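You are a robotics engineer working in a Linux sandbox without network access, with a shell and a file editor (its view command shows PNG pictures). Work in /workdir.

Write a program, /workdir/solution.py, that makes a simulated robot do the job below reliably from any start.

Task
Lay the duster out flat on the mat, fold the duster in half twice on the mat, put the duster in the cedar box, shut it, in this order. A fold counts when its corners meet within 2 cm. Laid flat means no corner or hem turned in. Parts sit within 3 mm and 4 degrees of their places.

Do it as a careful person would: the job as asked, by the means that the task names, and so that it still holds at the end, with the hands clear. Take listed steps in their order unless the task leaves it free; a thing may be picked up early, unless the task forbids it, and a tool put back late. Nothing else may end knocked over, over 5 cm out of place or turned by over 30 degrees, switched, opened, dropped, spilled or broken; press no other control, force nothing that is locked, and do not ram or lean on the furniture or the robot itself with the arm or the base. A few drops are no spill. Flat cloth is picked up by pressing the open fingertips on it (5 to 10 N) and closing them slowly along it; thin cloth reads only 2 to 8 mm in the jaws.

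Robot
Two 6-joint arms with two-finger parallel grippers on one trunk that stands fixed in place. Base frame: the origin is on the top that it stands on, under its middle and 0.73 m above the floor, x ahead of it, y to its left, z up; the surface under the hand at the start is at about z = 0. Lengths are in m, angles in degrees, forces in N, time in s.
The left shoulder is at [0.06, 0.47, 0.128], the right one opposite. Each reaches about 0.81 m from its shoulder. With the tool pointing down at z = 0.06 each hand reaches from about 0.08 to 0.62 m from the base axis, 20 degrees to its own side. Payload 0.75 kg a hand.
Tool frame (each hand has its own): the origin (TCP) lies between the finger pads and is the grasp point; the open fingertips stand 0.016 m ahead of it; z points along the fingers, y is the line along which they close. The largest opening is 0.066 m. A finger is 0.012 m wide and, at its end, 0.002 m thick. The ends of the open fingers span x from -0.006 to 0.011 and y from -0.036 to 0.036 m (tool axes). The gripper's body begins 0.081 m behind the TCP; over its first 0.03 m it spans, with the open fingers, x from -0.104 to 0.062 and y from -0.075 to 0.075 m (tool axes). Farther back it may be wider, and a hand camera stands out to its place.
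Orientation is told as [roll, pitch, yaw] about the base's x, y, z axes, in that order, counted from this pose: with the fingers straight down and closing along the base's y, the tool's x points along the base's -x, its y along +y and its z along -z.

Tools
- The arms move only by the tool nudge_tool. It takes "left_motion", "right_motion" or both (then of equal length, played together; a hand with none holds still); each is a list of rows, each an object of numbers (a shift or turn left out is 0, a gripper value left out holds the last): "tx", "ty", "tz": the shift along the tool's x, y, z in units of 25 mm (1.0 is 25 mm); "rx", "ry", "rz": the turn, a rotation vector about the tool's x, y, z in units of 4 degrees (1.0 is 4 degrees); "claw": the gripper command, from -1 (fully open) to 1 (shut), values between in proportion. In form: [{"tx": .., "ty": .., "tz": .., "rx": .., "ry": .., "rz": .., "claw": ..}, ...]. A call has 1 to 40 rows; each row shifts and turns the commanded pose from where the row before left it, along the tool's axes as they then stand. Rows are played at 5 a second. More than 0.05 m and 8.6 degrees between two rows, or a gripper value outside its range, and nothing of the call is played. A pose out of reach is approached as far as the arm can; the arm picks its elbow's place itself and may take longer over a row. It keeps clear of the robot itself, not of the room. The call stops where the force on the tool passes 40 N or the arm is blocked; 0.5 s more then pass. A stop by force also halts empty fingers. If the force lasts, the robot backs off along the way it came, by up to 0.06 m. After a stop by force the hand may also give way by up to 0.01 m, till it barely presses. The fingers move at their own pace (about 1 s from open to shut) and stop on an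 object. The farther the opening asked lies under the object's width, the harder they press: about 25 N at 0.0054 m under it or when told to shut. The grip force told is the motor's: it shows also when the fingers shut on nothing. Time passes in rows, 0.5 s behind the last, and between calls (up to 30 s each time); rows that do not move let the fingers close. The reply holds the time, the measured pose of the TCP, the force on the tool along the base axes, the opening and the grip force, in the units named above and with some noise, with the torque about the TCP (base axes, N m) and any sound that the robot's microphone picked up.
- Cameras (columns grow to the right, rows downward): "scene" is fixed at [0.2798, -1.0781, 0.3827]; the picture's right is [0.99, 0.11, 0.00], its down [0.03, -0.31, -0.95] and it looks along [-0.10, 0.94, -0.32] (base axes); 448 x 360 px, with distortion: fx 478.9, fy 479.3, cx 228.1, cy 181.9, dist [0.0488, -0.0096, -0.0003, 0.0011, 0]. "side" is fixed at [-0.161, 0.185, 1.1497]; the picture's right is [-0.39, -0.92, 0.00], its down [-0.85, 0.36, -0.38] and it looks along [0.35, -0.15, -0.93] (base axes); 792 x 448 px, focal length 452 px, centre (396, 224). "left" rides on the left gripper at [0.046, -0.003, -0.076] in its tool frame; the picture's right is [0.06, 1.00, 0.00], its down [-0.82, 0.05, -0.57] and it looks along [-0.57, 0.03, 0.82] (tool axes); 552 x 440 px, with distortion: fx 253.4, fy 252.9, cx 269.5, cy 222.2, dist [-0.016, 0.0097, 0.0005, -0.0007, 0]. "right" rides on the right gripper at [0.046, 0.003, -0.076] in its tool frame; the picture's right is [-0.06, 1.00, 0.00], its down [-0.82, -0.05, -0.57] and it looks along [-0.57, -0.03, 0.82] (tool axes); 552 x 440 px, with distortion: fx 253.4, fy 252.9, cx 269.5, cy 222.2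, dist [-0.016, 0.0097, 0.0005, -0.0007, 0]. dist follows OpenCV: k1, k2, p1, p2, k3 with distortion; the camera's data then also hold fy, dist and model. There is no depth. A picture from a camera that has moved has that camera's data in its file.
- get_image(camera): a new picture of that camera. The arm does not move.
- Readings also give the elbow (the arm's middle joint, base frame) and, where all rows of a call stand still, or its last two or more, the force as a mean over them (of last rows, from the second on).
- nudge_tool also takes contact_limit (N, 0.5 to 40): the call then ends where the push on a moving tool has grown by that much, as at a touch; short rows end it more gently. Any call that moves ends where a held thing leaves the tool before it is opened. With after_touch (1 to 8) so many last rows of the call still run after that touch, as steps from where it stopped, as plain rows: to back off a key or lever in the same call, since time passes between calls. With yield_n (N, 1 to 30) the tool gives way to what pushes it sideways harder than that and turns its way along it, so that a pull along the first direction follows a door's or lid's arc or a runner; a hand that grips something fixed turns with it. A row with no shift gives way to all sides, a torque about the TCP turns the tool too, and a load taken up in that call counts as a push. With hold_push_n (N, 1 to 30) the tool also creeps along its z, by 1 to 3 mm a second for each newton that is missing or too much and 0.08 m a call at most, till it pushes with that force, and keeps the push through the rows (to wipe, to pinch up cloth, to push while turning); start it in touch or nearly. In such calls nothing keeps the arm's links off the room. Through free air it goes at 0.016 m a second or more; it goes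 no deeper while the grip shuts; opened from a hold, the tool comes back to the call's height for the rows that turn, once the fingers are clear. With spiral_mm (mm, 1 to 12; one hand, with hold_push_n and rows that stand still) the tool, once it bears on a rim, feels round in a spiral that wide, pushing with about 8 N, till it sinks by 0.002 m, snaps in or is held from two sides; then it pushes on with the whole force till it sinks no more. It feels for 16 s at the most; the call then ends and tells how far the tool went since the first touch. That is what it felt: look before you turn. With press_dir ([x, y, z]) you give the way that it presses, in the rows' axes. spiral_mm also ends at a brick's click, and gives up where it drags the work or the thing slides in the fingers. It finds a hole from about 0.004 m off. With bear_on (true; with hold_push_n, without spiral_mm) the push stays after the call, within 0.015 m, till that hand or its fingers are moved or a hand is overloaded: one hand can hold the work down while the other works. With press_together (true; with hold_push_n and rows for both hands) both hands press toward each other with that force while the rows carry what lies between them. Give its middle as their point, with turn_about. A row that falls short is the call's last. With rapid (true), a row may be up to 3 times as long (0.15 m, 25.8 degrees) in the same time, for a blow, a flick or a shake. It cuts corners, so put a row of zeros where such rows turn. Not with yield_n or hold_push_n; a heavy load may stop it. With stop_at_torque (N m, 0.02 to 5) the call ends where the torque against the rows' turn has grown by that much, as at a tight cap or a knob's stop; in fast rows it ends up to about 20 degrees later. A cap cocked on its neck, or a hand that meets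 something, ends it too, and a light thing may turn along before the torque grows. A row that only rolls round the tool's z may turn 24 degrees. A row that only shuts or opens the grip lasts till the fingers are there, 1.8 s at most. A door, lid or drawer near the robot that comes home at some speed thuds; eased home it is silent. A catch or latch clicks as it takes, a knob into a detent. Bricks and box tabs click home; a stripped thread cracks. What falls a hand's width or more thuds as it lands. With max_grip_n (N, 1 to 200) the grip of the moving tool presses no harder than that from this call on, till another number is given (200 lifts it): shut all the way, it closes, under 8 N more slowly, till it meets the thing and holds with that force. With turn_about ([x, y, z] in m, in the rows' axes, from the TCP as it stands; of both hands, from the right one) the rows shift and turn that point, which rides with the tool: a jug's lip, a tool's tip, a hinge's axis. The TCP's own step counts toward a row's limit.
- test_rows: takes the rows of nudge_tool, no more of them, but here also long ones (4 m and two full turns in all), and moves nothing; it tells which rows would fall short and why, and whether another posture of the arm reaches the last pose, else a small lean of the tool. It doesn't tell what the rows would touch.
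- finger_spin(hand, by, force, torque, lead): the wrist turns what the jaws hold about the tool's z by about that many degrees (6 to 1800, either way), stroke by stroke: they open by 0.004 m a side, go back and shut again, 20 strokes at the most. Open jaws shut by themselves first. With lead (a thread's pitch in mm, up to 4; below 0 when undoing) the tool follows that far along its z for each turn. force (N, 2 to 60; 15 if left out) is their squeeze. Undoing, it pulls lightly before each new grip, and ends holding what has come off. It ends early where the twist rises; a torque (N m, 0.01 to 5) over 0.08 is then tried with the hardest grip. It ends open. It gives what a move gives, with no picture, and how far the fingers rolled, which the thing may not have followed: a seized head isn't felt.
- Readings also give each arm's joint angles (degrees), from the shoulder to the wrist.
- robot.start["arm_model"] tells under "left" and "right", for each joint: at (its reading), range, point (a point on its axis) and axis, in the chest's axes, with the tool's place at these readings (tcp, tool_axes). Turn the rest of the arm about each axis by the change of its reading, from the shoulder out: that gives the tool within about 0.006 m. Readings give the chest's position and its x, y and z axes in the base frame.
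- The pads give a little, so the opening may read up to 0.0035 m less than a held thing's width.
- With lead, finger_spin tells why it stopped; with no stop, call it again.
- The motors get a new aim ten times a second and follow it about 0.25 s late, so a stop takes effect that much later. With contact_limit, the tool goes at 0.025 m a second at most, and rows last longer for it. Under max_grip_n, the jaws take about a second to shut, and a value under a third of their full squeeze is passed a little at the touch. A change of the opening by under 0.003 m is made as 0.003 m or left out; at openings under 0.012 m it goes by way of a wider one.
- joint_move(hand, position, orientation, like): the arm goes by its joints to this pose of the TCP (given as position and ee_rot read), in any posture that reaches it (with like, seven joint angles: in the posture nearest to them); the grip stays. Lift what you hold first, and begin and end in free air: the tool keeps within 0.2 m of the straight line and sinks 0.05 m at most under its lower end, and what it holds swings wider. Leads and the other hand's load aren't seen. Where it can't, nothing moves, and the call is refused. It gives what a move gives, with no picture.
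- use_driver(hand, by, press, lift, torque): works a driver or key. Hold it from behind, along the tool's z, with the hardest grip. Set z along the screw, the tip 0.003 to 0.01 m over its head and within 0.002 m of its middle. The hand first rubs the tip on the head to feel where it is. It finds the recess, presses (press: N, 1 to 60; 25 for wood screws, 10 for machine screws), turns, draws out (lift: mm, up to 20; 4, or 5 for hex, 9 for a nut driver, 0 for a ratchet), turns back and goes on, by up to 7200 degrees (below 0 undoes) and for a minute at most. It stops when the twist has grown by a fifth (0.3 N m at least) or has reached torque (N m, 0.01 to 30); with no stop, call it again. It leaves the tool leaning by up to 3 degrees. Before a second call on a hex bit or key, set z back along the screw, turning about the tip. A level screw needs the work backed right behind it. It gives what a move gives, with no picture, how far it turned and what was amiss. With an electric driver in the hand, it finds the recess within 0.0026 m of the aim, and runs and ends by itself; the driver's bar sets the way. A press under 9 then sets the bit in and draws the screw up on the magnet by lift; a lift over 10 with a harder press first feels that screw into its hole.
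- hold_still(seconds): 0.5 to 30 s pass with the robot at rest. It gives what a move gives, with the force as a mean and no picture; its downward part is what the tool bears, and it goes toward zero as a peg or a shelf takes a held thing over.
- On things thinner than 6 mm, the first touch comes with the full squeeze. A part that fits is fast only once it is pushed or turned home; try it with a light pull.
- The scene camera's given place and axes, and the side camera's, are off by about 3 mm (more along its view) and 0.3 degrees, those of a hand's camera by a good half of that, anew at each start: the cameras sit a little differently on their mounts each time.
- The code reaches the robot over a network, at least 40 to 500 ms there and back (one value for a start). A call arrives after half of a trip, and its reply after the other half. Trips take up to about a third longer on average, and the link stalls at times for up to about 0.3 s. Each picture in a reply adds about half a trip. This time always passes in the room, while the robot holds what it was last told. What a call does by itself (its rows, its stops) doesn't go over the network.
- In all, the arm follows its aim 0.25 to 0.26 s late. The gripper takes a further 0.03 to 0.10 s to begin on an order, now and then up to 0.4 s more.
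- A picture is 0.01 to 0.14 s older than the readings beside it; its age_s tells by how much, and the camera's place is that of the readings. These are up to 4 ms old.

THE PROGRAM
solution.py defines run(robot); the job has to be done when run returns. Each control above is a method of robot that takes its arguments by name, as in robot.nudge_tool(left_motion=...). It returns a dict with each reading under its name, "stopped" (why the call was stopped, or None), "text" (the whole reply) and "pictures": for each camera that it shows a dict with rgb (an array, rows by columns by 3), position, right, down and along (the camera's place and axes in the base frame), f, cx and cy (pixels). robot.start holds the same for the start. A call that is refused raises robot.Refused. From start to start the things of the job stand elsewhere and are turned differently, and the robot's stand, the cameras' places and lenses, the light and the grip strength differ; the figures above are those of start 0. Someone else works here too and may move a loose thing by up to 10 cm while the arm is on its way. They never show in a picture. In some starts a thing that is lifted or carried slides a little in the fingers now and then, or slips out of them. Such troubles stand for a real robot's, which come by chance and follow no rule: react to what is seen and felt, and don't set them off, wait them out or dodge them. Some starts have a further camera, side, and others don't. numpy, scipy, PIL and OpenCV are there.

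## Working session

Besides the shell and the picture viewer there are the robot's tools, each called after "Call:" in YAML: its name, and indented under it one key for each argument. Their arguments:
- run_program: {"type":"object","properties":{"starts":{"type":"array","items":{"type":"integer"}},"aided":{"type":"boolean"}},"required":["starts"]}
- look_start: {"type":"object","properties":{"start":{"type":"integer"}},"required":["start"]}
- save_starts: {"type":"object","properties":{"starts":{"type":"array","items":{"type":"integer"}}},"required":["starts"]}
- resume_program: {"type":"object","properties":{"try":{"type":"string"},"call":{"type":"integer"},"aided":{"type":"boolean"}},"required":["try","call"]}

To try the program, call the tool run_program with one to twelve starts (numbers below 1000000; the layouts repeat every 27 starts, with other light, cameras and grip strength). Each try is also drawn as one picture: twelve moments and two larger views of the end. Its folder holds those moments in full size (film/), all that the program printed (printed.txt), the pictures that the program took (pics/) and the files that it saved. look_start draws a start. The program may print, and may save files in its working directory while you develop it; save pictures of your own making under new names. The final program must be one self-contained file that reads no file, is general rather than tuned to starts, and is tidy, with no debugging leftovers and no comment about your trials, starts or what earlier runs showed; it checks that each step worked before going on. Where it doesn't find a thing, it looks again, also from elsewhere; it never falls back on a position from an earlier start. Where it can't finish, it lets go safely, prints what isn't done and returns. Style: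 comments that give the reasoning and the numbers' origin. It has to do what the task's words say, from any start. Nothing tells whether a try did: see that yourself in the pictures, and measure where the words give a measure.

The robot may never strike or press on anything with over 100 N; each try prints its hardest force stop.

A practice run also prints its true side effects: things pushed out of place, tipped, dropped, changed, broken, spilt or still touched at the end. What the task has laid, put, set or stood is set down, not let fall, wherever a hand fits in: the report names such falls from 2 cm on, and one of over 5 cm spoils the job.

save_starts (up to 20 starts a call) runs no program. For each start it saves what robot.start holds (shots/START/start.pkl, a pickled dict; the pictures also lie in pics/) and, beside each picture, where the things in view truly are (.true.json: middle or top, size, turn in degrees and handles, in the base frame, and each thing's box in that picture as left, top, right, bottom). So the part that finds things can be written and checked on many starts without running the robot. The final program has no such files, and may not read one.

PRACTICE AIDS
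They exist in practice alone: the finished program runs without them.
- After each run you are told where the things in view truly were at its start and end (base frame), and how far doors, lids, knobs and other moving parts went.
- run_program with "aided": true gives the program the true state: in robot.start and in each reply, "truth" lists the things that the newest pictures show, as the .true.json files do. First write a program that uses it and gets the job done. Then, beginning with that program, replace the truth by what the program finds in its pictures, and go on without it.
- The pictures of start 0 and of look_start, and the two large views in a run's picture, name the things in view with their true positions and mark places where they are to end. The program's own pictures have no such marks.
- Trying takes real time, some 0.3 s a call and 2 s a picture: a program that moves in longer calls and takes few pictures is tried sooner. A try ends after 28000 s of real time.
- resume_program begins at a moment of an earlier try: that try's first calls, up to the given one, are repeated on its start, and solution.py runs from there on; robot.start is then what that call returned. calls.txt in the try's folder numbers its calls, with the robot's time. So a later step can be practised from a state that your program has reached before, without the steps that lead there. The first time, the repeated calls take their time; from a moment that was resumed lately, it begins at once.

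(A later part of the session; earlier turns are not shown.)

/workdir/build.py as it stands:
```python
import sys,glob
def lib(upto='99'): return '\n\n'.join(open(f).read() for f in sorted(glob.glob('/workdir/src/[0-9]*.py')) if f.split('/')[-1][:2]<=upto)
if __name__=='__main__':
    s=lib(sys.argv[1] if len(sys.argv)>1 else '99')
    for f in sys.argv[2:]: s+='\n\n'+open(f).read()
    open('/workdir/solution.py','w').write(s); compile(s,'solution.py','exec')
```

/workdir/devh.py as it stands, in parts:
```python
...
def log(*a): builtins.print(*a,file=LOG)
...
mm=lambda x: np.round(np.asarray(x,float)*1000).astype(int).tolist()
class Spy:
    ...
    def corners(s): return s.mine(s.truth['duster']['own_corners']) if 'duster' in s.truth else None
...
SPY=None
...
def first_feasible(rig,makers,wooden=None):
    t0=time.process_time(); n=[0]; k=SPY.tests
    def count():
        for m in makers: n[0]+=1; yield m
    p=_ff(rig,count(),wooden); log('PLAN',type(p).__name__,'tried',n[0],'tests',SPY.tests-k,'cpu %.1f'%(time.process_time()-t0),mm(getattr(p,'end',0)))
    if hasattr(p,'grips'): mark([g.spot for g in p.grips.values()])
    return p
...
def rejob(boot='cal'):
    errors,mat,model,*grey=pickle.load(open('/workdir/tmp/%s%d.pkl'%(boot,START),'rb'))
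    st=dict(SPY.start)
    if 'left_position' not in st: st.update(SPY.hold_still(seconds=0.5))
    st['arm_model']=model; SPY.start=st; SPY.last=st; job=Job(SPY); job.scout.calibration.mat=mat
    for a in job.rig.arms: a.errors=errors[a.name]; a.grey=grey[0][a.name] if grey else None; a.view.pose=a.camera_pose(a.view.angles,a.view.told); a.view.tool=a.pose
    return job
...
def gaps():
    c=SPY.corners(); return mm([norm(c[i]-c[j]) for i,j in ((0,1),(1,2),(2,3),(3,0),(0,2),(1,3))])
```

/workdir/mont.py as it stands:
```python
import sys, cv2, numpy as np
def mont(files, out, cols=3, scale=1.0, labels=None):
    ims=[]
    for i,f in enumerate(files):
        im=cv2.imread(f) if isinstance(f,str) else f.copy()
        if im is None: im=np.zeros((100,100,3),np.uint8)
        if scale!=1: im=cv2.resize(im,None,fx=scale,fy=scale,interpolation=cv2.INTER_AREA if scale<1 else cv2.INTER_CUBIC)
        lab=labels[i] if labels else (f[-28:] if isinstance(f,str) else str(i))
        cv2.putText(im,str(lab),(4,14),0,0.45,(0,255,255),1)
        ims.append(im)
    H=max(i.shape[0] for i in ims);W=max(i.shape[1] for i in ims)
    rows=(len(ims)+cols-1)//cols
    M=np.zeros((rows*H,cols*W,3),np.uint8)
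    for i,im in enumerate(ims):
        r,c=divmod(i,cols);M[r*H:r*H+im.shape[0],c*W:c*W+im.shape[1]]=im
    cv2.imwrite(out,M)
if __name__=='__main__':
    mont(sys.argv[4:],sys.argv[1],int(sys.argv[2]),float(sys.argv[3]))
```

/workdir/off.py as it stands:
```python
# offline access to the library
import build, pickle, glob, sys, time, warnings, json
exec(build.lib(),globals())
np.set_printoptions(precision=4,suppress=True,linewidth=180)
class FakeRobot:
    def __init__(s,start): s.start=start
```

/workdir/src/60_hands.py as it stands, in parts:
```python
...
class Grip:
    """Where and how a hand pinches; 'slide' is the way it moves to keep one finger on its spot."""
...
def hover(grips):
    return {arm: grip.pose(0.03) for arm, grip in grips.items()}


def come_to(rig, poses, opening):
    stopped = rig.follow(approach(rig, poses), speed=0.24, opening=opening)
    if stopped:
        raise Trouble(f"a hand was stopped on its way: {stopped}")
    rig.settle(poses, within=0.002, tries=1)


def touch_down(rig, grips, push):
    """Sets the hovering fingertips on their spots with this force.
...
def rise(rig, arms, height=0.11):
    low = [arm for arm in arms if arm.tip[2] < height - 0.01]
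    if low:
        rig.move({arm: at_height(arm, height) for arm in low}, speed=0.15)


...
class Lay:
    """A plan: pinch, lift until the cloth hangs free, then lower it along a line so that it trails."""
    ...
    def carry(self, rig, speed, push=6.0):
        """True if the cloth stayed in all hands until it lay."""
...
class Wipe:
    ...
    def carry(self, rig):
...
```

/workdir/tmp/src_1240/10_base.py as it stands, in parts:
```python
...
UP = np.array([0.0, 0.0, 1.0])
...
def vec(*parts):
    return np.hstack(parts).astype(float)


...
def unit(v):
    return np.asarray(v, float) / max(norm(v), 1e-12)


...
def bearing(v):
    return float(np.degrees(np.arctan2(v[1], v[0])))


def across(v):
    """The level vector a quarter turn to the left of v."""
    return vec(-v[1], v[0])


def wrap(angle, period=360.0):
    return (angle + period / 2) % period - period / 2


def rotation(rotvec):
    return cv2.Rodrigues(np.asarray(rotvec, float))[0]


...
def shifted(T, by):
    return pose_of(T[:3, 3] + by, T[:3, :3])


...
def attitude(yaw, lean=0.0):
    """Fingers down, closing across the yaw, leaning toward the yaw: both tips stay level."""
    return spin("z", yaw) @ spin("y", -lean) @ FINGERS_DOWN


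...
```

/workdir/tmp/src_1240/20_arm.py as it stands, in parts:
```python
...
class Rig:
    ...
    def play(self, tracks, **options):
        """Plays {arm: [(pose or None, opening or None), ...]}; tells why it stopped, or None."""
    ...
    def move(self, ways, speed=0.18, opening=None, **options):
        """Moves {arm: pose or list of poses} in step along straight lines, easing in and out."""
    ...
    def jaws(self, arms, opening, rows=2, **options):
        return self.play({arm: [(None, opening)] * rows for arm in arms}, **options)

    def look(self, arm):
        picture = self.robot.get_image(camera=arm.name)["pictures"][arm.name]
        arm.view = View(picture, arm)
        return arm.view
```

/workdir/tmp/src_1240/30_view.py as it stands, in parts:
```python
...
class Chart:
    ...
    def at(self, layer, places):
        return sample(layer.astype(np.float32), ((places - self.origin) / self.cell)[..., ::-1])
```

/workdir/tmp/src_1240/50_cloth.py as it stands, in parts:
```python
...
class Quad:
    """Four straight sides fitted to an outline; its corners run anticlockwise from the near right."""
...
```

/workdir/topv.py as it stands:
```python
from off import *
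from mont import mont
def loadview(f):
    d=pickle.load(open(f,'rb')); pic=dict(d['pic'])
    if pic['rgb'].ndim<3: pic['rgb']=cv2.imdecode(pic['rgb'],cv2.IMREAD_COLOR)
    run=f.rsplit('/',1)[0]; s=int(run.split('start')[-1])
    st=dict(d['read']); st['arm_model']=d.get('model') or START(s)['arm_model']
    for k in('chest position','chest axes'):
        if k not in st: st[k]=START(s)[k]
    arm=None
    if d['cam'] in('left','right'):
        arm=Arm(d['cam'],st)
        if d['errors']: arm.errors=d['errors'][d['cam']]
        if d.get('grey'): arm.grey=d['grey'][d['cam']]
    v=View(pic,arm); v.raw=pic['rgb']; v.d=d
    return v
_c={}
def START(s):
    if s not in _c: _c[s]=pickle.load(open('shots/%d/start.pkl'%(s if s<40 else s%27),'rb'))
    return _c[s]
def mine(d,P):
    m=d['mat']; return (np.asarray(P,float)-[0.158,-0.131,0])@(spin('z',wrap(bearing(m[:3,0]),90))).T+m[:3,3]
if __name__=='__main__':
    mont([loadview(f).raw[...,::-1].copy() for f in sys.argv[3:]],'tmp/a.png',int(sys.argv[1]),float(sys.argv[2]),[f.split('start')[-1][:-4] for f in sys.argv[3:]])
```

```bash
cd /workdir; cut -c1-230 runs/051_start19/log.txt; python3 topv.py 3 0.95 runs/051_start19/look00[4-9].pkl
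```

```text
 #1 look 1 left 
 #2 look 2 right 
 #4 t398.7 r 15 [0.1048, -0.1317, 0.3095] [-0.7, 26.4, -4.1] F [5.0, 11.5, 5.3] w 0.066 0.1   
 #5 look 3 right 
QUAD 1 start t399 #5 open 0.51 mid [199, -112] sides [272, 141, 279, 126] diag [311, 301] blunt [3, 5, 4, 5] stray 7 true sides [9, 273, 7, 272] diag [271, 274] open 0.49 top 0.017
PLAN Lay tried 1 tests 1 cpu 0.1 [302, -115]
 #7 t404.0 l 19 [0.2059, -0.0653, 0.0502] [2.6, -43.3, -92.4] F [0.6, -1.3, 4.3] w 0.048 0.1   
 #7 t404.0 r 19 [0.2003, -0.154, 0.0455] [0.9, -42.3, 86.0] F [1.3, 0.2, 3.1] w 0.048 0.0   
 #8 t405.1 l 2 [0.2077, -0.0651, 0.0431] [2.5, -42.9, -91.5] F [1.2, -0.9, 3.8] w 0.048 0.1   
 #8 t405.1 r 2 [0.1997, -0.1593, 0.0398] [0.6, -40.9, 85.5] F [2.5, 1.5, 2.7] w 0.048 0.0   
 #9 t407.0 l 6 [0.2078, -0.0654, 0.0269] [2.3, -43.0, -91.2] F [1.11, -0.5, 3.95] w 0.048 0.2   
 #9 t407.0 r 6 [0.1995, -0.16, 0.025] [0.4, -40.7, 85.8] F [1.49, 1.26, 3.06] w 0.048 0.0   
 #10 t408.7 l 5 [0.2078, -0.0654, 0.0209] [2.3, -43.0, -91.1] F [-1.01, 5.5, 6.62] w 0.048 0.0   
 #10 t408.7 r 5 [0.1995, -0.1597, 0.0184] [0.8, -41.0, 85.4] F [-0.41, 0.08, 6.55] w 0.048 0.0   
 #11 t410.2 l 4 [0.2078, -0.0659, 0.0207] [2.2, -43.1, -91.1] F [-1.11, 6.1, 9.74] w 0.048 0.0   
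 #11 t410.2 r 4 [0.1998, -0.1593, 0.0183] [0.8, -41.2, 85.2] F [-1.05, -2.07, 9.04] w 0.048 0.0   
 #12 t411.7 l 4 [0.208, -0.0666, 0.0207] [2.2, -43.3, -91.0] F [-0.83, 6.65, 11.36] w 0.048 0.1   
 #12 t411.7 r 4 [0.1996, -0.1584, 0.0182] [1.0, -41.5, 85.2] F [-4.25, -5.66, 14.17] w 0.048 0.0   
 #13 t413.2 l 4 [0.2081, -0.0671, 0.0202] [2.2, -43.6, -91.0] F [-0.12, 4.37, 10.88] w 0.048 0.0   
 #14 t414.6 l 4 [0.208, -0.0679, 0.0203] [2.2, -43.9, -91.0] F [0.49, 2.97, 11.31] w 0.048 0.1   
 #15 t416.1 l 4 [0.208, -0.0679, 0.0202] [2.2, -43.9, -90.9] F [0.13, 3.61, 12.05] w 0.048 0.1   
 #16 t417.6 l 4 [0.2082, -0.0685, 0.0201] [2.2, -44.1, -91.0] F [0.39, 3.48, 12.88] w 0.048 0.0   
 #17 t421.1 l 12 [0.2072, -0.0702, 0.0202] [2.7, -44.3, -91.1] F [-0.25, 1.6, 10.64] w 0.0052 1.7  STOP stopped in row 9 (right hand): the held thing left the tool; the commanded pose is now the measured one 
 #17 t421.1 r 12 [0.1989, -0.1564, 0.0184] [1.2, -41.6, 85.3] F [-1.87, -0.78, 9.47] w 0.0052 1.1  STOP stopped in row 9 (right hand): the held thing left the tool; the commanded pose is now the measured one 
 #18 t423.1 l 4 [0.2068, -0.0703, 0.0198] [2.6, -44.5, -90.8] F [1.37, -0.63, 10.45] w 0.0028 27.7   
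 #18 t423.1 r 4 [0.1982, -0.1567, 0.0181] [0.3, -41.7, 86.3] F [3.95, 7.95, 5.15] w 0.002 33.0   
 #19 look 4 left pinched
 #20 look 5 right pinched
 #21 look 6 scene pinched
PINCHED [([6, -72, 85], 0.2), ([1, 36, 79], -0.7)] spots [[199, -72], [197, -148]] corners [[62, -171], [63, -178], [334, -171], [336, -180]] moved [[10, 13], [14, 8], [-14, 7], [-18, 12]]
 #22 t427.0 l 12 [0.1285, -0.0734, 0.1626] [0.8, -43.1, -90.4] F [3.2, -14.7, -1.2] w 0.0028 27.2   
 #22 t427.0 r 12 [0.13, -0.1593, 0.167] [0.5, -42.4, 87.1] F [4.8, 8.7, 1.8] w 0.002 32.8   
 #23 look 7 scene held
HELD [[126, -77, 147], [126, -152, 152]] [0.0028, 0.002] [[156, -151, 1], [134, -175, 25], [123, -168, 23], [95, -56, 1]]
 #24 t428.7 l 3 [0.1285, -0.0732, 0.1627] [0.8, -43.1, -90.4] F [2.87, -13.16, -0.69] w 0.0028 27.6   
 #24 t428.7 r 3 [0.1301, -0.1596, 0.1668] [0.4, -42.4, 87.2] F [4.32, 7.68, 1.46] w 0.002 33.0   
 #25 t431.6 l 11 [0.3024, -0.073, 0.0333] [2.1, -43.4, -90.4] F [-6.7, 9.2, 6.8] w 0.0028 27.7   
 #25 t431.6 r 11 [0.3031, -0.1666, 0.0214] [0.9, -40.8, 87.2] F [-5.9, -4.3, 4.1] w 0.002 32.7   
 #26 look 8 scene held
HELD [[295, -81, 21], [300, -155, 11]] [0.0028, 0.002] [[155, -149, 1], [186, -169, 1], [181, -183, 1], [136, -57, 2]]
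ACT F2 True [28, 20] t432 #26
 #27 t434.0 l 4 [0.3071, -0.071, 0.0295] [2.4, -43.1, -90.6] F [-2.39, 3.75, 3.85] w 0.0296 0.0   
 #27 t434.0 r 4 [0.3029, -0.1663, 0.0209] [0.9, -40.9, 87.6] F [-6.11, -3.45, 2.96] w 0.03 0.0   
 #28 t435.8 l 5 [0.3044, -0.0684, 0.1093] [0.6, -42.1, -89.5] F [0.1, -2.7, -7.2] w 0.0296 0.0   
 #28 t435.8 r 5 [0.3023, -0.1678, 0.1115] [1.7, -40.5, 86.3] F [0.5, 1.9, -6.8] w 0.03 0.1   
 #31 t440.7 l 18 [0.2762, 0.2628, 0.2135] [0.0, -2.6, -50.1] F [6.3, -6.1, 1.7] w 0.0656 0.1   
 #31 t440.7 r 18 [0.0895, -0.1075, 0.3093] [-0.7, 26.3, -4.2] F [-2.5, -10.3, -8.9] w 0.066 0.1   
 #32 look 9 right 
QUAD 2 F2 t441 #32 open 0.34 mid [233, -102] sides [147, 135, 190, 194] diag [200, 263] blunt [12, 1, 4, 46] stray 24 true sides [37, 15, 133, 95] diag [41, 124] open 0.33 top 0.029
GAPS [37, 15, 133, 95, 41, 124]
END t441 #32
```

View /workdir/tmp/a.png

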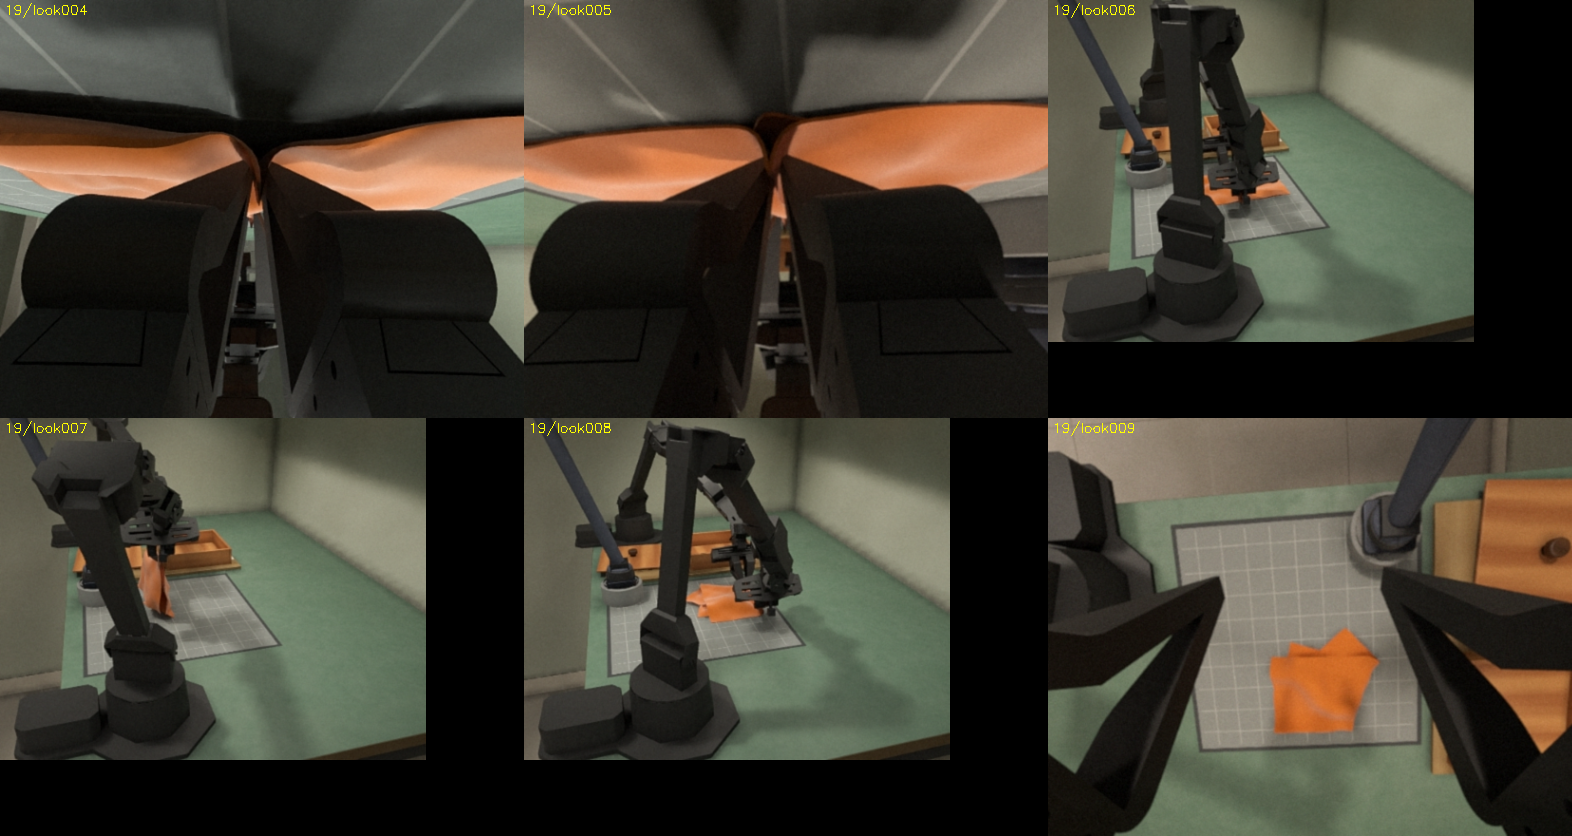

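```bash
cd /workdir && cut -c1-220 runs/028_start0/log.txt | sed -n 25,60p; sed -n '/^def run/,$p' runs/028_start0/solution.py | head -60; grep -n -A22 "^def pinch2\|^def press" runs/028_start0/solution.py | head -60
```

```text
 #13 t226.2 l 4 [0.1104, -0.1678, 0.0302] [-16.1, -1.8, -1.1] F [-1.22, 17.78, 1.4] w 0.0304 0.1   
 #13 t226.2 r 4 [0.3363, -0.1729, 0.0227] [1.4, 0.0, 177.6] F [8.08, 9.42, -3.11] w 0.0304 0.0   
 #14 look 4 scene  ([[0.361, -0.051, 0.01], [0.359, -0.056, 0.001], [0.084, -0.067, 0.001], [0.09, -0.057, 0.001]], 0.51, 0.026)
 #15 t228.4 l 5 [0.1015, -0.17, 0.0595] [-19.8, -1.9, -0.8] F [1.3, -13.4, -3.4] w 0.0304 0.0   
 #15 t228.4 r 5 [0.3447, -0.1804, 0.0666] [1.6, -0.2, 177.7] F [1.5, 0.8, -7.0] w 0.0304 0.0   
 #16 t232.0 l 14 [0.2003, 0.0947, 0.2103] [-0.4, -1.0, -61.3] F [5.1, -14.2, 2.3] w 0.066 0.0   
 #16 t232.0 r 14 [0.3032, -0.2535, 0.2088] [0.4, 1.7, 87.5] F [1.2, 0.8, -5.8] w 0.066 0.1   
 #17 look 5 scene  ([[0.361, -0.051, 0.01], [0.359, -0.056, 0.001], [0.084, -0.066, 0.001], [0.091, -0.057, 0.001]], 0.51, 0.018)
GAPS 0-1 [2.0, 5.0, 9.0] 3-2 [7.0, 9.0, 0.0] 0-3 [270.0, 7.0, 9.0] 1-2 [275.0, 11.0, 0.0] top 0.018
 #18 t235.2 l 11 [0.2266, -0.0652, 0.0503] [2.6, -39.4, -91.9] F [1.0, -1.5, 4.9] w 0.0481 0.0   
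 #18 t235.2 r 11 [0.2215, -0.1768, 0.0451] [0.9, -37.6, 87.6] F [1.9, -0.3, 4.1] w 0.0481 0.0   
 #19 t236.3 l 2 [0.2264, -0.0656, 0.0415] [1.6, -39.0, -90.8] F [-1.4, 5.4, 3.1] w 0.0481 0.1   
 #19 t236.3 r 2 [0.2189, -0.1784, 0.0389] [1.8, -36.9, 87.6] F [-3.1, -1.5, 0.9] w 0.0481 0.1   
 #20 t238.2 l 6 [0.2266, -0.0673, 0.0292] [1.7, -39.2, -90.9] F [1.06, -1.21, 4.83] w 0.0481 0.1   
 #20 t238.2 r 6 [0.2193, -0.1772, 0.027] [2.0, -37.1, 87.6] F [1.29, 0.53, 4.55] w 0.0481 0.1   
 #21 t239.9 l 5 [0.2267, -0.0676, 0.0227] [1.9, -39.7, -90.8] F [1.74, -0.58, 7.52] w 0.0481 0.0   
 #21 t239.9 r 5 [0.2201, -0.1768, 0.0184] [1.8, -37.3, 87.9] F [0.92, 0.79, 4.88] w 0.0478 0.0   
PRESS [([1.4, -1.4, 9.5], 2.7, -0.0), ([-0.3, 1.4, 7.5], 0.3, 0.3)]
 #22 t241.4 l 4 [0.2267, -0.0678, 0.0226] [1.9, -39.9, -90.9] F [0.24, 1.38, 9.13] w 0.0481 0.0   
 #22 t241.4 r 4 [0.2205, -0.1761, 0.0177] [1.6, -37.5, 88.2] F [-0.35, -0.81, 7.83] w 0.0478 0.0   
PRESS [([1.3, -1.6, 9.5], 4.3, -0.1), ([0.1, 2.1, 6.8], 3.3, 0.1)]
 #23 t242.9 l 4 [0.2267, -0.0678, 0.0225] [1.9, -39.9, -90.8] F [0.37, 2.52, 9.6] w 0.0481 0.0   
 #23 t242.9 r 4 [0.2208, -0.1756, 0.0176] [1.5, -37.7, 88.2] F [-1.35, -1.6, 10.37] w 0.0478 0.1   
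PRESS [([1.3, -1.6, 9.4], 4.8, -0.1), ([0.5, 2.7, 6.8], 5.8, -0.0)]
 #24 t247.3 l 12 [0.2254, -0.0704, 0.023] [2.3, -40.1, -91.3] F [-0.62, 3.27, 8.06] w 0.0073 0.5  stopped in row 8 (left hand): the held thing left the tool; the commanded pose is now the measured one 
 #24 t247.3 r 12 [0.2234, -0.1762, 0.0179] [1.4, -37.8, 87.7] F [-1.28, -1.24, 8.47] w 0.0094 2.1  stopped in row 8 (left hand): the held thing left the tool; the commanded pose is now the measured one 
 #25 t253.6 l 4 [0.2245, -0.0705, 0.0229] [2.0, -39.7, -90.6] F [-1.34, 5.52, 7.43] w 0.0042 6.0   
 #25 t253.6 r 4 [0.2242, -0.1753, 0.0175] [1.3, -37.8, 88.1] F [-3.79, -3.69, 11.91] w 0.0039 24.8   
CLOSE [([220.0, -77.9, 9.7], 7.43, 0.0042, 0.1), ([224.6, -162.7, 6.7], 11.91, 0.0039, -0.2)]
 #26 look 6 scene  ([[0.339, -0.049, 0.009], [0.339, -0.054, 0.001], [0.102, -0.066, 0.001], [0.106, -0.061, 0.001]], 0.45, 0.025)
 #27 t256.8 l 11 [0.139, -0.069, 0.1596] [1.1, -38.6, -91.1] F [0.5, -6.6, -7.1] w 0.0039 5.8   
 #27 t256.8 r 11 [0.1421, -0.1761, 0.1599] [1.1, -36.9, 87.2] F [1.9, 6.3, -6.5] w 0.0039 25.3   
 #28 look 7 scene  ([[0.169, -0.069, 0.021], [0.15, -0.077, 0.018], [0.148, -0.072, 0.017], [0.142, -0.069, 0.023]], 0.09, 0.168)
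 #29 t259.0 l 6 [0.2068, -0.0679, 0.1139] [1.7, -39.5, -91.6] F [-4.0, 7.7, 0.2] w 0.0039 5.7   
 #29 t259.0 r 6 [0.2084, -0.1773, 0.1053] [1.0, -37.5, 88.1] F [-5.7, 0.1, -1.5] w 0.0039 25.5   
 #30 look 8 scene  ([[0.196, -0.057, 0.001], [0.176, -0.077, 0.001], [0.173, -0.07, 0.001], [0.159, -0.061, 0.001]], 0.16, 0.113)
def run(robot):
    spy,rig,cal=reboot(robot); L,R=rig.left,rig.right
    shot(spy); c=spy.corners()
    pL=(c[2][:2]+c[3][:2])/2+[0,-0.022]; pR=(c[1][:2]+c[0][:2])/2+[0,0.022]
    press(rig,{L:(pL,attitude(-90,0)),R:(pR,attitude(90,0))},0.044); close(rig,{L:vec(0,0),R:vec(0,0)},0.044); assert min(L.width,R.width)>0.001
    c0=(pL+pR)/2; half=norm(pL-pR)/2; end=vec(0.222,-0.17); d=vec(0,-1); st=end-d*0.17
    path(rig,[pair(rig,c0,0.08,90,half),pair(rig,c0,0.155,95,half)]+[pair(rig,c0+(st-c0)*k,0.16,95+85*k,half) for k in np.linspace(0,1,7)[1:]],speed=0.12); shot(spy)
    layover(spy,rig,end,180,half,d)
    rig.move({L:TP(0.2,0.1,0.2,-60,0),R:TP(0.3,-0.25,0.2,90,0)},opening=0.066); shot(spy); gaps(spy)
    c=spy.corners(); hem=c[:,1].mean(); c0=vec(c[:,0].mean(),hem-0.064); half=0.046
    press(rig,{L:(c0+[0,half],attitude(-90,38)),R:(c0-[0,half],attitude(90,38))},0.048); close(rig,{L:vec(0,0),R:vec(0,0)},0.048); shot(spy); assert min(L.width,R.width)>0.001
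    end=vec(0.31,c0[1]); d=vec(1,0); st=end-d*0.17
    path(rig,[pair(rig,c0,0.06,90,half,38),pair(rig,st,0.155,90,half,38)],speed=0.1); shot(spy)
    layover(spy,rig,end,90,half,d,38)
    overview(spy,rig); gaps(spy)
660:def press(rig,spots,w,push=6,hover=0.03,high=0.07):
661-    T=lambda a,z: tip_pose(vec(spots[a][0][:2],z),spots[a][1])
662-    rig.move({a:[tilted(a,vec(spots[a][0][:2],max(high,0.6*a.tip[2])),spots[a][1]),T(a,hover)] for a in spots},opening=w); rig.settle({a:T(a,hover) for a in spots},tries=1,within=0.002)
663-    rig.play({a:[(shifted(a.aim,-UP*(a.tip[2]-0.014)*k),None) for k in (0.4,0.8,1)]+[(None,None)]*3 for a in spots})
664-    f0={a:a.force[2] for a in spots}
665-    corner={a:0.001+0.008*np.sqrt(1-spots[a][1][2,2]**2) for a in spots}
666-    rig.play({a:[(shifted(a.aim,vec((spots[a][0][:2]-a.tip[:2])*0.8,-(a.tip[2]-corner[a]+0.0005))*k),None) for k in (0.6,1)]+[(None,None)]*3 for a in spots})
667-    for i in range(6):
668-        log('PRESS',[(np.round((a.tip-vec(spots[a][0][:2],0))*1000,1).tolist(),round(float(a.force[2]-f0[a]),1),round(float(roll_of(a)),1)) for a in spots])
669-        todo={a:[(shifted(a.aim,-UP*np.clip((push-a.force[2]+f0[a])/3000,0,0.002)),None)]+[(None,None)]*3 for a in spots if push-a.force[2]+f0[a]>1.5}
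670-        if not todo: break
671-        rig.play({a:todo.get(a,[(None,None)]*4) for a in spots})
672-def close(rig,inward,w,n=10):
673-    """inward {arm: unit xy vector (or zero)}"""
674-    aims={a:a.aim for a in inward}
675-    for _ in range(5):
676-        now=min(w,max(a.width for a in inward)); ws=list(np.linspace(now,0,2+int(now/w*(n-1)))[1:])+[0,0]
677-        st=rig.play({a:[(shifted(aims[a],vec(inward[a],0)*(w-max(x-0.003,0.003))/2),x) for x in ws] for a in inward})
678-        if not st: break
679-    log('CLOSE',[(np.round(a.tip*1000,1).tolist(),float(a.force[2]),a.width,round(float(roll_of(a)),1)) for a in inward])
680-def gaps(spy):
681-    c=spy.corners(); d=lambda i,j: np.round((c[i]-c[j])*1000).tolist()
682-    log('GAPS 0-1',d(0,1),'3-2',d(3,2),'0-3',d(0,3),'1-2',d(1,2),'top',spy.truth['duster']['top_z'])
```

```bash
cd /workdir && cat > exp.py <<'EOF'
PUSH=6
def crossf(rig,strip,place):
    hems, crease = strip.at(0.5, 0), strip.at(0.5, 1)
    along = unit(crease - hems); b=bearing(along)
    roll=rotation(vec(-across(along),0)*np.radians(3))
    grips={rig.left:Grip(crease-0.024*along,attitude(b+180,48)),rig.right:Grip(hems+0.006*along,roll@attitude(b-90,0),along)}
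    end=place+vec(0.09,0.03)
    yield lambda: Lay(grips,0.044,0.13,end-vec(0.175,0),end,wrap(90-b))
def main():
    job=rejob(); rig=job.rig; job.last_seen=job.place
    q=Quad(job.look(0.17,0.005)); SPY.kind='F2'
    plan=first_feasible(rig,crossf(rig,q,job.place),job.scout.wooden)
    plan.carry(rig,0.12,PUSH); rig.jaws(rig.arms,0.03,rows=4); rise(rig,rig.arms)
    Quad(job.look(0.17,0.005)); log('GAPS',gaps())
EOF
python3 build.py 99 devh.py exp.py
```

```text
(no output)
```

Call:
resume_program:
  try: "049_start19"
  call: 236
  aided: true

```text
start 19: the program ran to its end; ended at 433 s after 26 calls; force stops 0; side effects: none; picture: runs/052_start19/film.png
truly, at the start (base frame, m): duster middle [0.322, -0.495, 0.016], its own corners [[0.39, -0.594, 0.019], [0.312, -0.576, 0.017], [0.273, -0.39, 0.001], [0.407, -0.506, 0.023]], 32% lying open; mat top [0.158, -0.131, 0.0], turned 90.0 degrees; duster box top [0.288, 0.204, 0.017], turned -180.0 degrees; cedar lid middle [0.04, 0.24, 0.027], turned 86.0 degrees; cedar box middle [0.288, 0.204, 0.035], turned -90.0 degrees; cedar box job board middle [0.183, 0.204, 0.006], turned -90.0 degrees
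truly, at the end (base frame, m): duster middle [0.251, -0.09, 0.013], its own corners [[0.189, -0.116, 0.003], [0.234, -0.178, 0.002], [0.184, -0.165, 0.001], [0.152, -0.08, 0.003]], 29% lying open; mat top [0.158, -0.131, 0.0], turned 90.0 degrees; duster box top [0.288, 0.204, 0.017], turned -180.0 degrees; cedar lid middle [0.04, 0.24, 0.027], turned 86.0 degrees; cedar box middle [0.288, 0.204, 0.035], turned -90.0 degrees; cedar box job board middle [0.183, 0.204, 0.006], turned -90.0 degrees
```

```bash
cd /workdir; cut -c1-230 runs/052_start19/log.txt | tail -n +5; python3 topv.py 3 0.95 runs/052_start19/look00[4-9].pkl
```

```text
QUAD 1 start t399 #5 open 0.51 mid [199, -112] sides [272, 140, 279, 126] diag [311, 300] blunt [3, 3, 2, 4] stray 7 true sides [9, 273, 7, 272] diag [271, 274] open 0.49 top 0.017
PLAN Lay tried 1 tests 1 cpu 0.1 [302, -115]
 #7 t402.8 l 12 [0.2105, -0.0582, 0.0461] [3.5, -48.0, -93.2] F [0.8, -0.5, 3.2] w 0.044 0.1   
 #7 t402.8 r 12 [0.201, -0.1637, 0.0518] [4.6, -1.3, -4.6] F [0.8, 0.6, 3.8] w 0.044 0.0   
 #8 t403.9 l 2 [0.2075, -0.0572, 0.0372] [1.8, -47.7, -91.1] F [-0.8, 2.5, 2.4] w 0.044 0.1   
 #8 t403.9 r 2 [0.2011, -0.1667, 0.0473] [4.2, -1.3, -3.9] F [0.8, 2.2, 5.2] w 0.044 0.0   
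 #9 t405.8 l 6 [0.2072, -0.0575, 0.0229] [1.8, -47.7, -91.3] F [0.6, -0.09, 3.35] w 0.044 0.2   
 #9 t405.8 r 6 [0.2014, -0.1669, 0.0312] [4.3, -1.3, -3.8] F [0.17, 1.66, 5.05] w 0.044 0.0   
 #10 t407.4 l 5 [0.2073, -0.058, 0.017] [1.8, -47.6, -91.4] F [-2.48, 5.32, 8.18] w 0.044 0.0   
 #10 t407.4 r 5 [0.203, -0.1678, 0.0187] [4.2, -1.3, -3.8] F [0.69, 2.08, 4.6] w 0.044 0.4   
 #11 t408.9 r 4 [0.2033, -0.1675, 0.0183] [4.3, -1.3, -3.8] F [-0.05, 0.67, 10.38] w 0.044 0.2   
 #12 t416.6 l 11 [0.2071, -0.0588, 0.017] [1.7, -47.8, -91.3] F [-2.12, 3.14, 6.45] w 0.0032 33.2   
 #12 t416.6 r 11 [0.204, -0.1484, 0.0193] [4.8, -1.4, -3.9] F [-2.02, -6.25, 11.84] w 0.0036 7.8   
 #13 look 4 left pinched
 #14 look 5 right pinched
 #15 look 6 scene pinched
PINCHED [([-9, -24, 99], -0.3), ([25, 196, 17], 3.7)] spots [[201, -69], [197, -172]] corners [[62, -171], [63, -178], [334, -171], [336, -180]] moved [[5, 13], [11, 8], [-2, 14], [-8, 15]]
 #16 t421.1 l 12 [0.1291, -0.0657, 0.1636] [1.8, -49.0, -90.8] F [3.5, -14.9, -1.9] w 0.0032 33.1   
 #16 t421.1 r 12 [0.1294, -0.1495, 0.171] [4.3, -1.1, -2.8] F [1.1, 7.4, -1.5] w 0.002 33.3   
 #17 look 7 scene held
HELD [[126, -72, 149], [125, -154, 153]] [0.0032, 0.002] [[184, -102, 1], [127, -177, 55], [89, -178, 51], [78, -63, 1]]
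 #18 t422.7 l 3 [0.129, -0.0656, 0.1638] [1.8, -49.0, -90.9] F [3.64, -14.27, -1.49] w 0.0032 33.1   
 #18 t422.7 r 3 [0.1293, -0.1497, 0.171] [4.3, -1.1, -2.8] F [1.2, 7.72, -0.6] w 0.002 32.5   
 #19 t425.6 l 11 [0.3035, -0.0625, 0.0265] [2.8, -48.0, -91.1] F [-5.1, 5.5, 3.5] w 0.0032 33.8   
 #19 t425.6 r 11 [0.3019, -0.1511, 0.0294] [4.1, -1.0, -2.3] F [-5.9, -5.2, 1.8] w 0.002 32.8   
 #20 look 8 scene held
HELD [[296, -74, 18], [296, -154, 12]] [0.0032, 0.002] [[189, -116, 3], [227, -178, 2], [179, -161, 1], [144, -79, 1]]
ACT F2 True [32, 20] t426 #20
 #21 t427.8 l 4 [0.3071, -0.0605, 0.0249] [2.7, -47.6, -90.6] F [-5.34, 7.44, 3.13] w 0.0304 0.1   
 #21 t427.8 r 4 [0.3046, -0.1519, 0.0282] [3.9, -1.0, -2.6] F [-3.94, -4.51, 0.94] w 0.03 0.0   
 #22 t429.5 l 5 [0.305, -0.0595, 0.109] [1.4, -47.3, -89.9] F [0.5, -1.7, -7.2] w 0.0304 0.0   
 #22 t429.5 r 5 [0.3041, -0.1539, 0.1167] [3.0, -0.4, -2.7] F [0.9, 0.5, -7.0] w 0.03 0.2   
 #25 t433.0 l 11 [0.2778, 0.2621, 0.217] [0.0, -2.6, -50.4] F [7.1, -5.6, 1.4] w 0.066 0.0   
 #25 t433.0 r 11 [0.0938, -0.0997, 0.3063] [-1.6, 26.5, -4.7] F [-0.4, -0.2, -6.1] w 0.066 0.0   
 #26 look 9 right 
QUAD 2 F2 t433 #26 open 0.30 mid [237, -92] sides [149, 136, 182, 182] diag [188, 263] blunt [6, 7, 7, 61] stray 32 true sides [77, 52, 91, 52] diag [49, 128] open 0.29 top 0.038
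GAPS [77, 52, 91, 52, 49, 128]
END t433 #26
```

View /workdir/tmp/a.png

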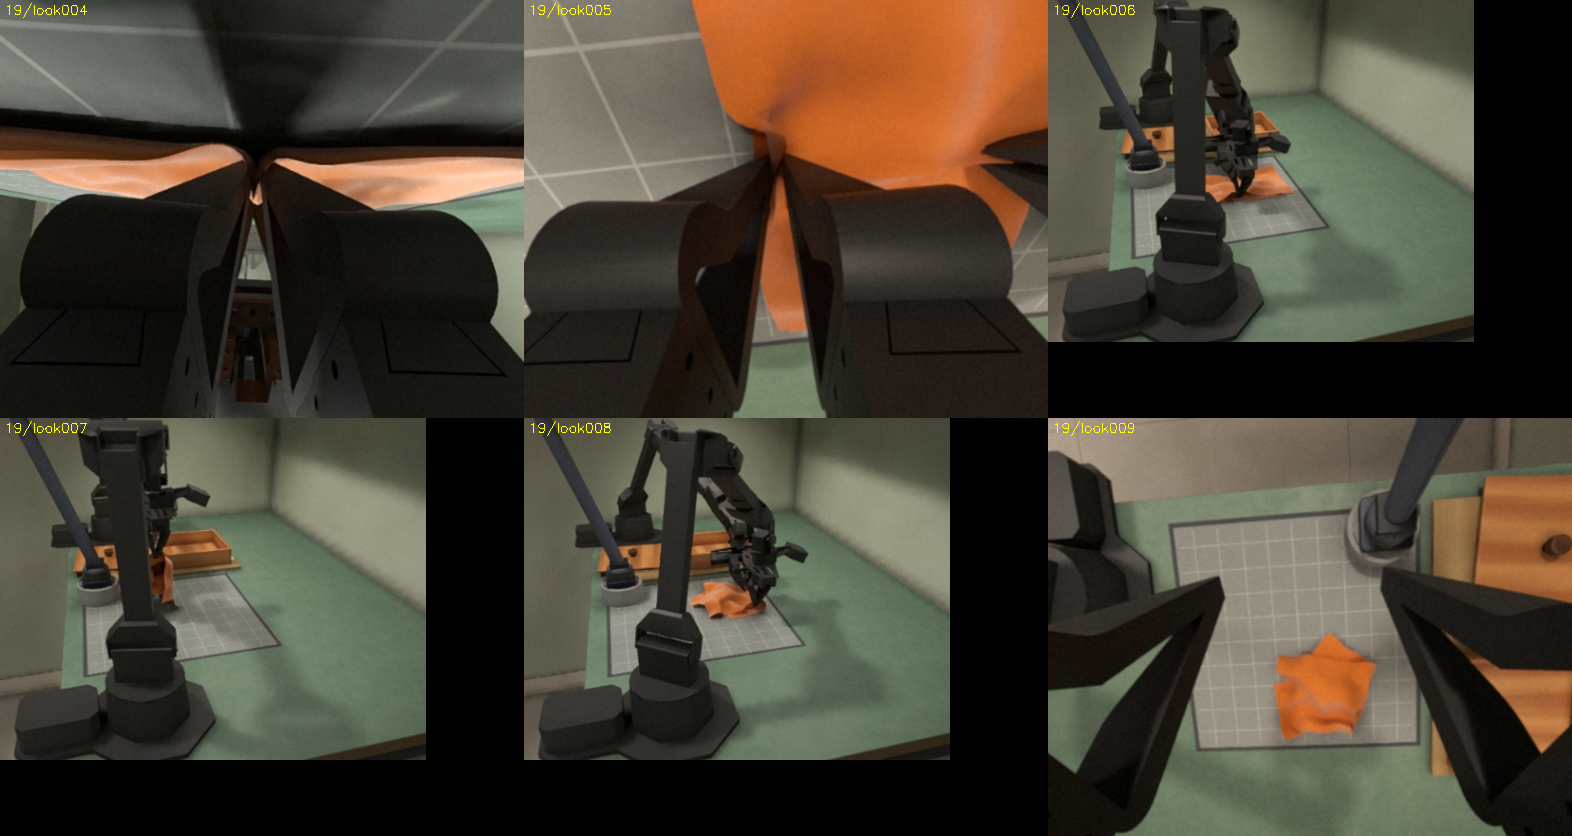

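```bash
cd /workdir && cat > exp.py <<'EOF'
PUSH=8
def main():
    job=rejob(); rig=job.rig; job.last_seen=job.place
    q=Quad(job.look(0.17,0.005)); SPY.kind='F2'
    hems, crease = q.at(0.5, 0), q.at(0.5, 1); along = unit(crease - hems); b=bearing(along)
    grips={rig.left:Grip(crease-0.024*along,attitude(b+180,36)),rig.right:Grip(hems+0.02*along,attitude(b,36))}
    come_to(rig,hover(grips),0.056); touch_down(rig,grips,PUSH)
    for w in (0.048,0.04,0.03,0.02,0.014,0.010,0.006,0.0):
        now=rig.right.width
        rig.play({a:[(None,x) for x in np.linspace(now,w,4)[1:]] if w>0.012 else [(None,w)]*3 for a in rig.arms}); rig.look(rig.right); log('W',w,[a.width for a in rig.arms],mm(SPY.corners()))
    rig.move({a:shifted(a.aim,UP*0.03) for a in rig.arms}); rig.look(rig.right); log('W',[a.width for a in rig.arms])
EOF
python3 build.py 99 devh.py exp.py
cat > pinv.py <<'EOF'
from topv import *
cols=int(sys.argv[1]); sc=float(sys.argv[2]); ims=[cv2.resize(np.clip(loadview(f).raw[60:250,120:430,::-1]**0.7*5.5,0,255).astype(np.uint8),None,fx=sc,fy=sc,interpolation=cv2.INTER_CUBIC) for f in sys.argv[3:]]
mont(ims,'tmp/a.png',cols,1,[f.split('start')[-1][:-4] for f in sys.argv[3:]])
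EOF
```

```text
(no output)
```

Call:
resume_program:
  try: "049_start19"
  call: 236
  aided: true

```text
start 19: the program ran to its end; ended at 441 s after 33 calls; force stops 0; side effects: duster is still touched; picture: runs/053_start19/film.png
truly, at the start (base frame, m): duster middle [0.322, -0.495, 0.016], its own corners [[0.39, -0.594, 0.019], [0.312, -0.576, 0.017], [0.273, -0.39, 0.001], [0.407, -0.506, 0.023]], 32% lying open; mat top [0.158, -0.131, 0.0], turned 90.0 degrees; duster box top [0.288, 0.204, 0.017], turned -180.0 degrees; cedar lid middle [0.04, 0.24, 0.027], turned 86.0 degrees; cedar box middle [0.288, 0.204, 0.035], turned -90.0 degrees; cedar box job board middle [0.183, 0.204, 0.006], turned -90.0 degrees
truly, at the end (base frame, m): duster middle [0.206, -0.118, 0.009], its own corners [[0.317, -0.178, 0.001], [0.319, -0.185, 0.002], [0.111, -0.197, 0.001], [0.088, -0.171, 0.001]], 42% lying open; mat top [0.158, -0.131, 0.0], turned 90.0 degrees; duster box top [0.288, 0.204, 0.017], turned -180.0 degrees; cedar lid middle [0.04, 0.24, 0.027], turned 86.0 degrees; cedar box job board middle [0.183, 0.204, 0.006], turned -90.0 degrees; cedar box middle [0.288, 0.204, 0.035], turned -90.0 degrees
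```

```bash
cd /workdir; cut -c1-200 runs/053_start19/log.txt | tail -n +5 | grep -v " l [0-9]\|look"; python3 pinv.py 3 1.7 runs/053_start19/look00[4-9].pkl runs/053_start19/look01*.pkl
```

```text
QUAD 1 start t399 #5 open 0.51 mid [199, -112] sides [272, 141, 279, 126] diag [311, 301] blunt [3, 4, 3, 4] stray 7 true sides [9, 273, 7, 272] diag [271, 274] open 0.49 top 0.017
 #6 t404.0 r 18 [0.2018, -0.1604, 0.0475] [0.2, -36.8, 85.8] F [1.5, 0.0, 1.7] w 0.056 0.0   
 #7 t405.4 r 2 [0.2008, -0.1668, 0.042] [0.0, -35.3, 85.9] F [2.0, 4.0, 1.9] w 0.056 0.0   
 #8 t407.3 r 6 [0.2005, -0.1679, 0.0289] [0.2, -35.6, 85.8] F [0.97, 0.27, 3.86] w 0.056 0.1   
 #9 t409.0 r 5 [0.2007, -0.1681, 0.02] [0.3, -35.4, 85.9] F [-1.42, -3.3, 7.53] w 0.056 0.1   
 #10 t410.5 r 4 [0.201, -0.1672, 0.0199] [0.3, -35.7, 85.8] F [-2.68, -5.7, 10.78] w 0.056 0.0   
 #16 t419.6 r 3 [0.2015, -0.167, 0.02] [0.3, -35.7, 85.7] F [-4.1, -4.38, 9.34] w 0.0472 1.5   
W 0.048 [0.0476, 0.0472] [[332, -172, 1], [334, -180, 2], [70, -183, 3], [68, -175, 1]]
 #18 t421.7 r 3 [0.202, -0.1669, 0.02] [0.3, -35.7, 85.6] F [-4.35, -4.55, 8.88] w 0.04 2.1   
W 0.04 [0.0392, 0.04] [[327, -170, 1], [330, -178, 2], [77, -185, 2], [75, -177, 1]]
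 #20 t423.5 r 3 [0.2024, -0.1664, 0.02] [0.1, -35.7, 85.5] F [-2.88, -4.0, 9.36] w 0.0292 1.3   
W 0.03 [0.0296, 0.0292] [[324, -170, 1], [326, -176, 2], [80, -184, 2], [78, -175, 1]]
 #22 t425.6 r 3 [0.2022, -0.1665, 0.0201] [0.3, -35.7, 85.5] F [-1.25, -1.64, 8.17] w 0.0204 2.7   
W 0.02 [0.0196, 0.0204] [[320, -171, 1], [322, -177, 2], [85, -183, 2], [83, -174, 1]]
 #24 t428.0 r 3 [0.202, -0.1664, 0.0202] [0.6, -35.6, 85.3] F [-0.88, -1.49, 8.56] w 0.014 2.6  STOP stopped in row 3 (left hand): the held thing left the tool; the commanded pose is now the measured 
W 0.014 [0.0136, 0.014] [[319, -172, 1], [321, -178, 2], [90, -187, 3], [83, -173, 1]]
 #26 t430.2 r 3 [0.2029, -0.1653, 0.0211] [0.3, -36.1, 85.5] F [0.25, 0.68, 0.93] w 0.0096 0.7   
W 0.01 [0.0096, 0.0096] [[319, -172, 1], [321, -178, 2], [101, -194, 1], [81, -171, 1]]
 #28 t432.4 r 3 [0.2029, -0.1653, 0.0211] [0.3, -36.1, 85.5] F [-0.2, 0.26, 1.24] w 0.0064 7.6   
W 0.006 [0.0064, 0.0064] [[319, -172, 1], [321, -178, 2], [104, -196, 1], [81, -170, 1]]
 #30 t438.8 r 3 [0.2027, -0.1652, 0.0211] [0.3, -36.1, 85.5] F [0.07, 0.31, 1.2] w 0.0064 7.3   
W 0.0 [0.0028, 0.0064] [[319, -172, 1], [321, -178, 2], [104, -196, 1], [81, -170, 1]]
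 #32 t440.4 r 3 [0.2013, -0.1668, 0.0443] [0.7, -35.3, 85.1] F [-0.9, 2.6, -7.0] w 0.0064 7.3   
W [0.0028, 0.0064]
END t440 #33
```

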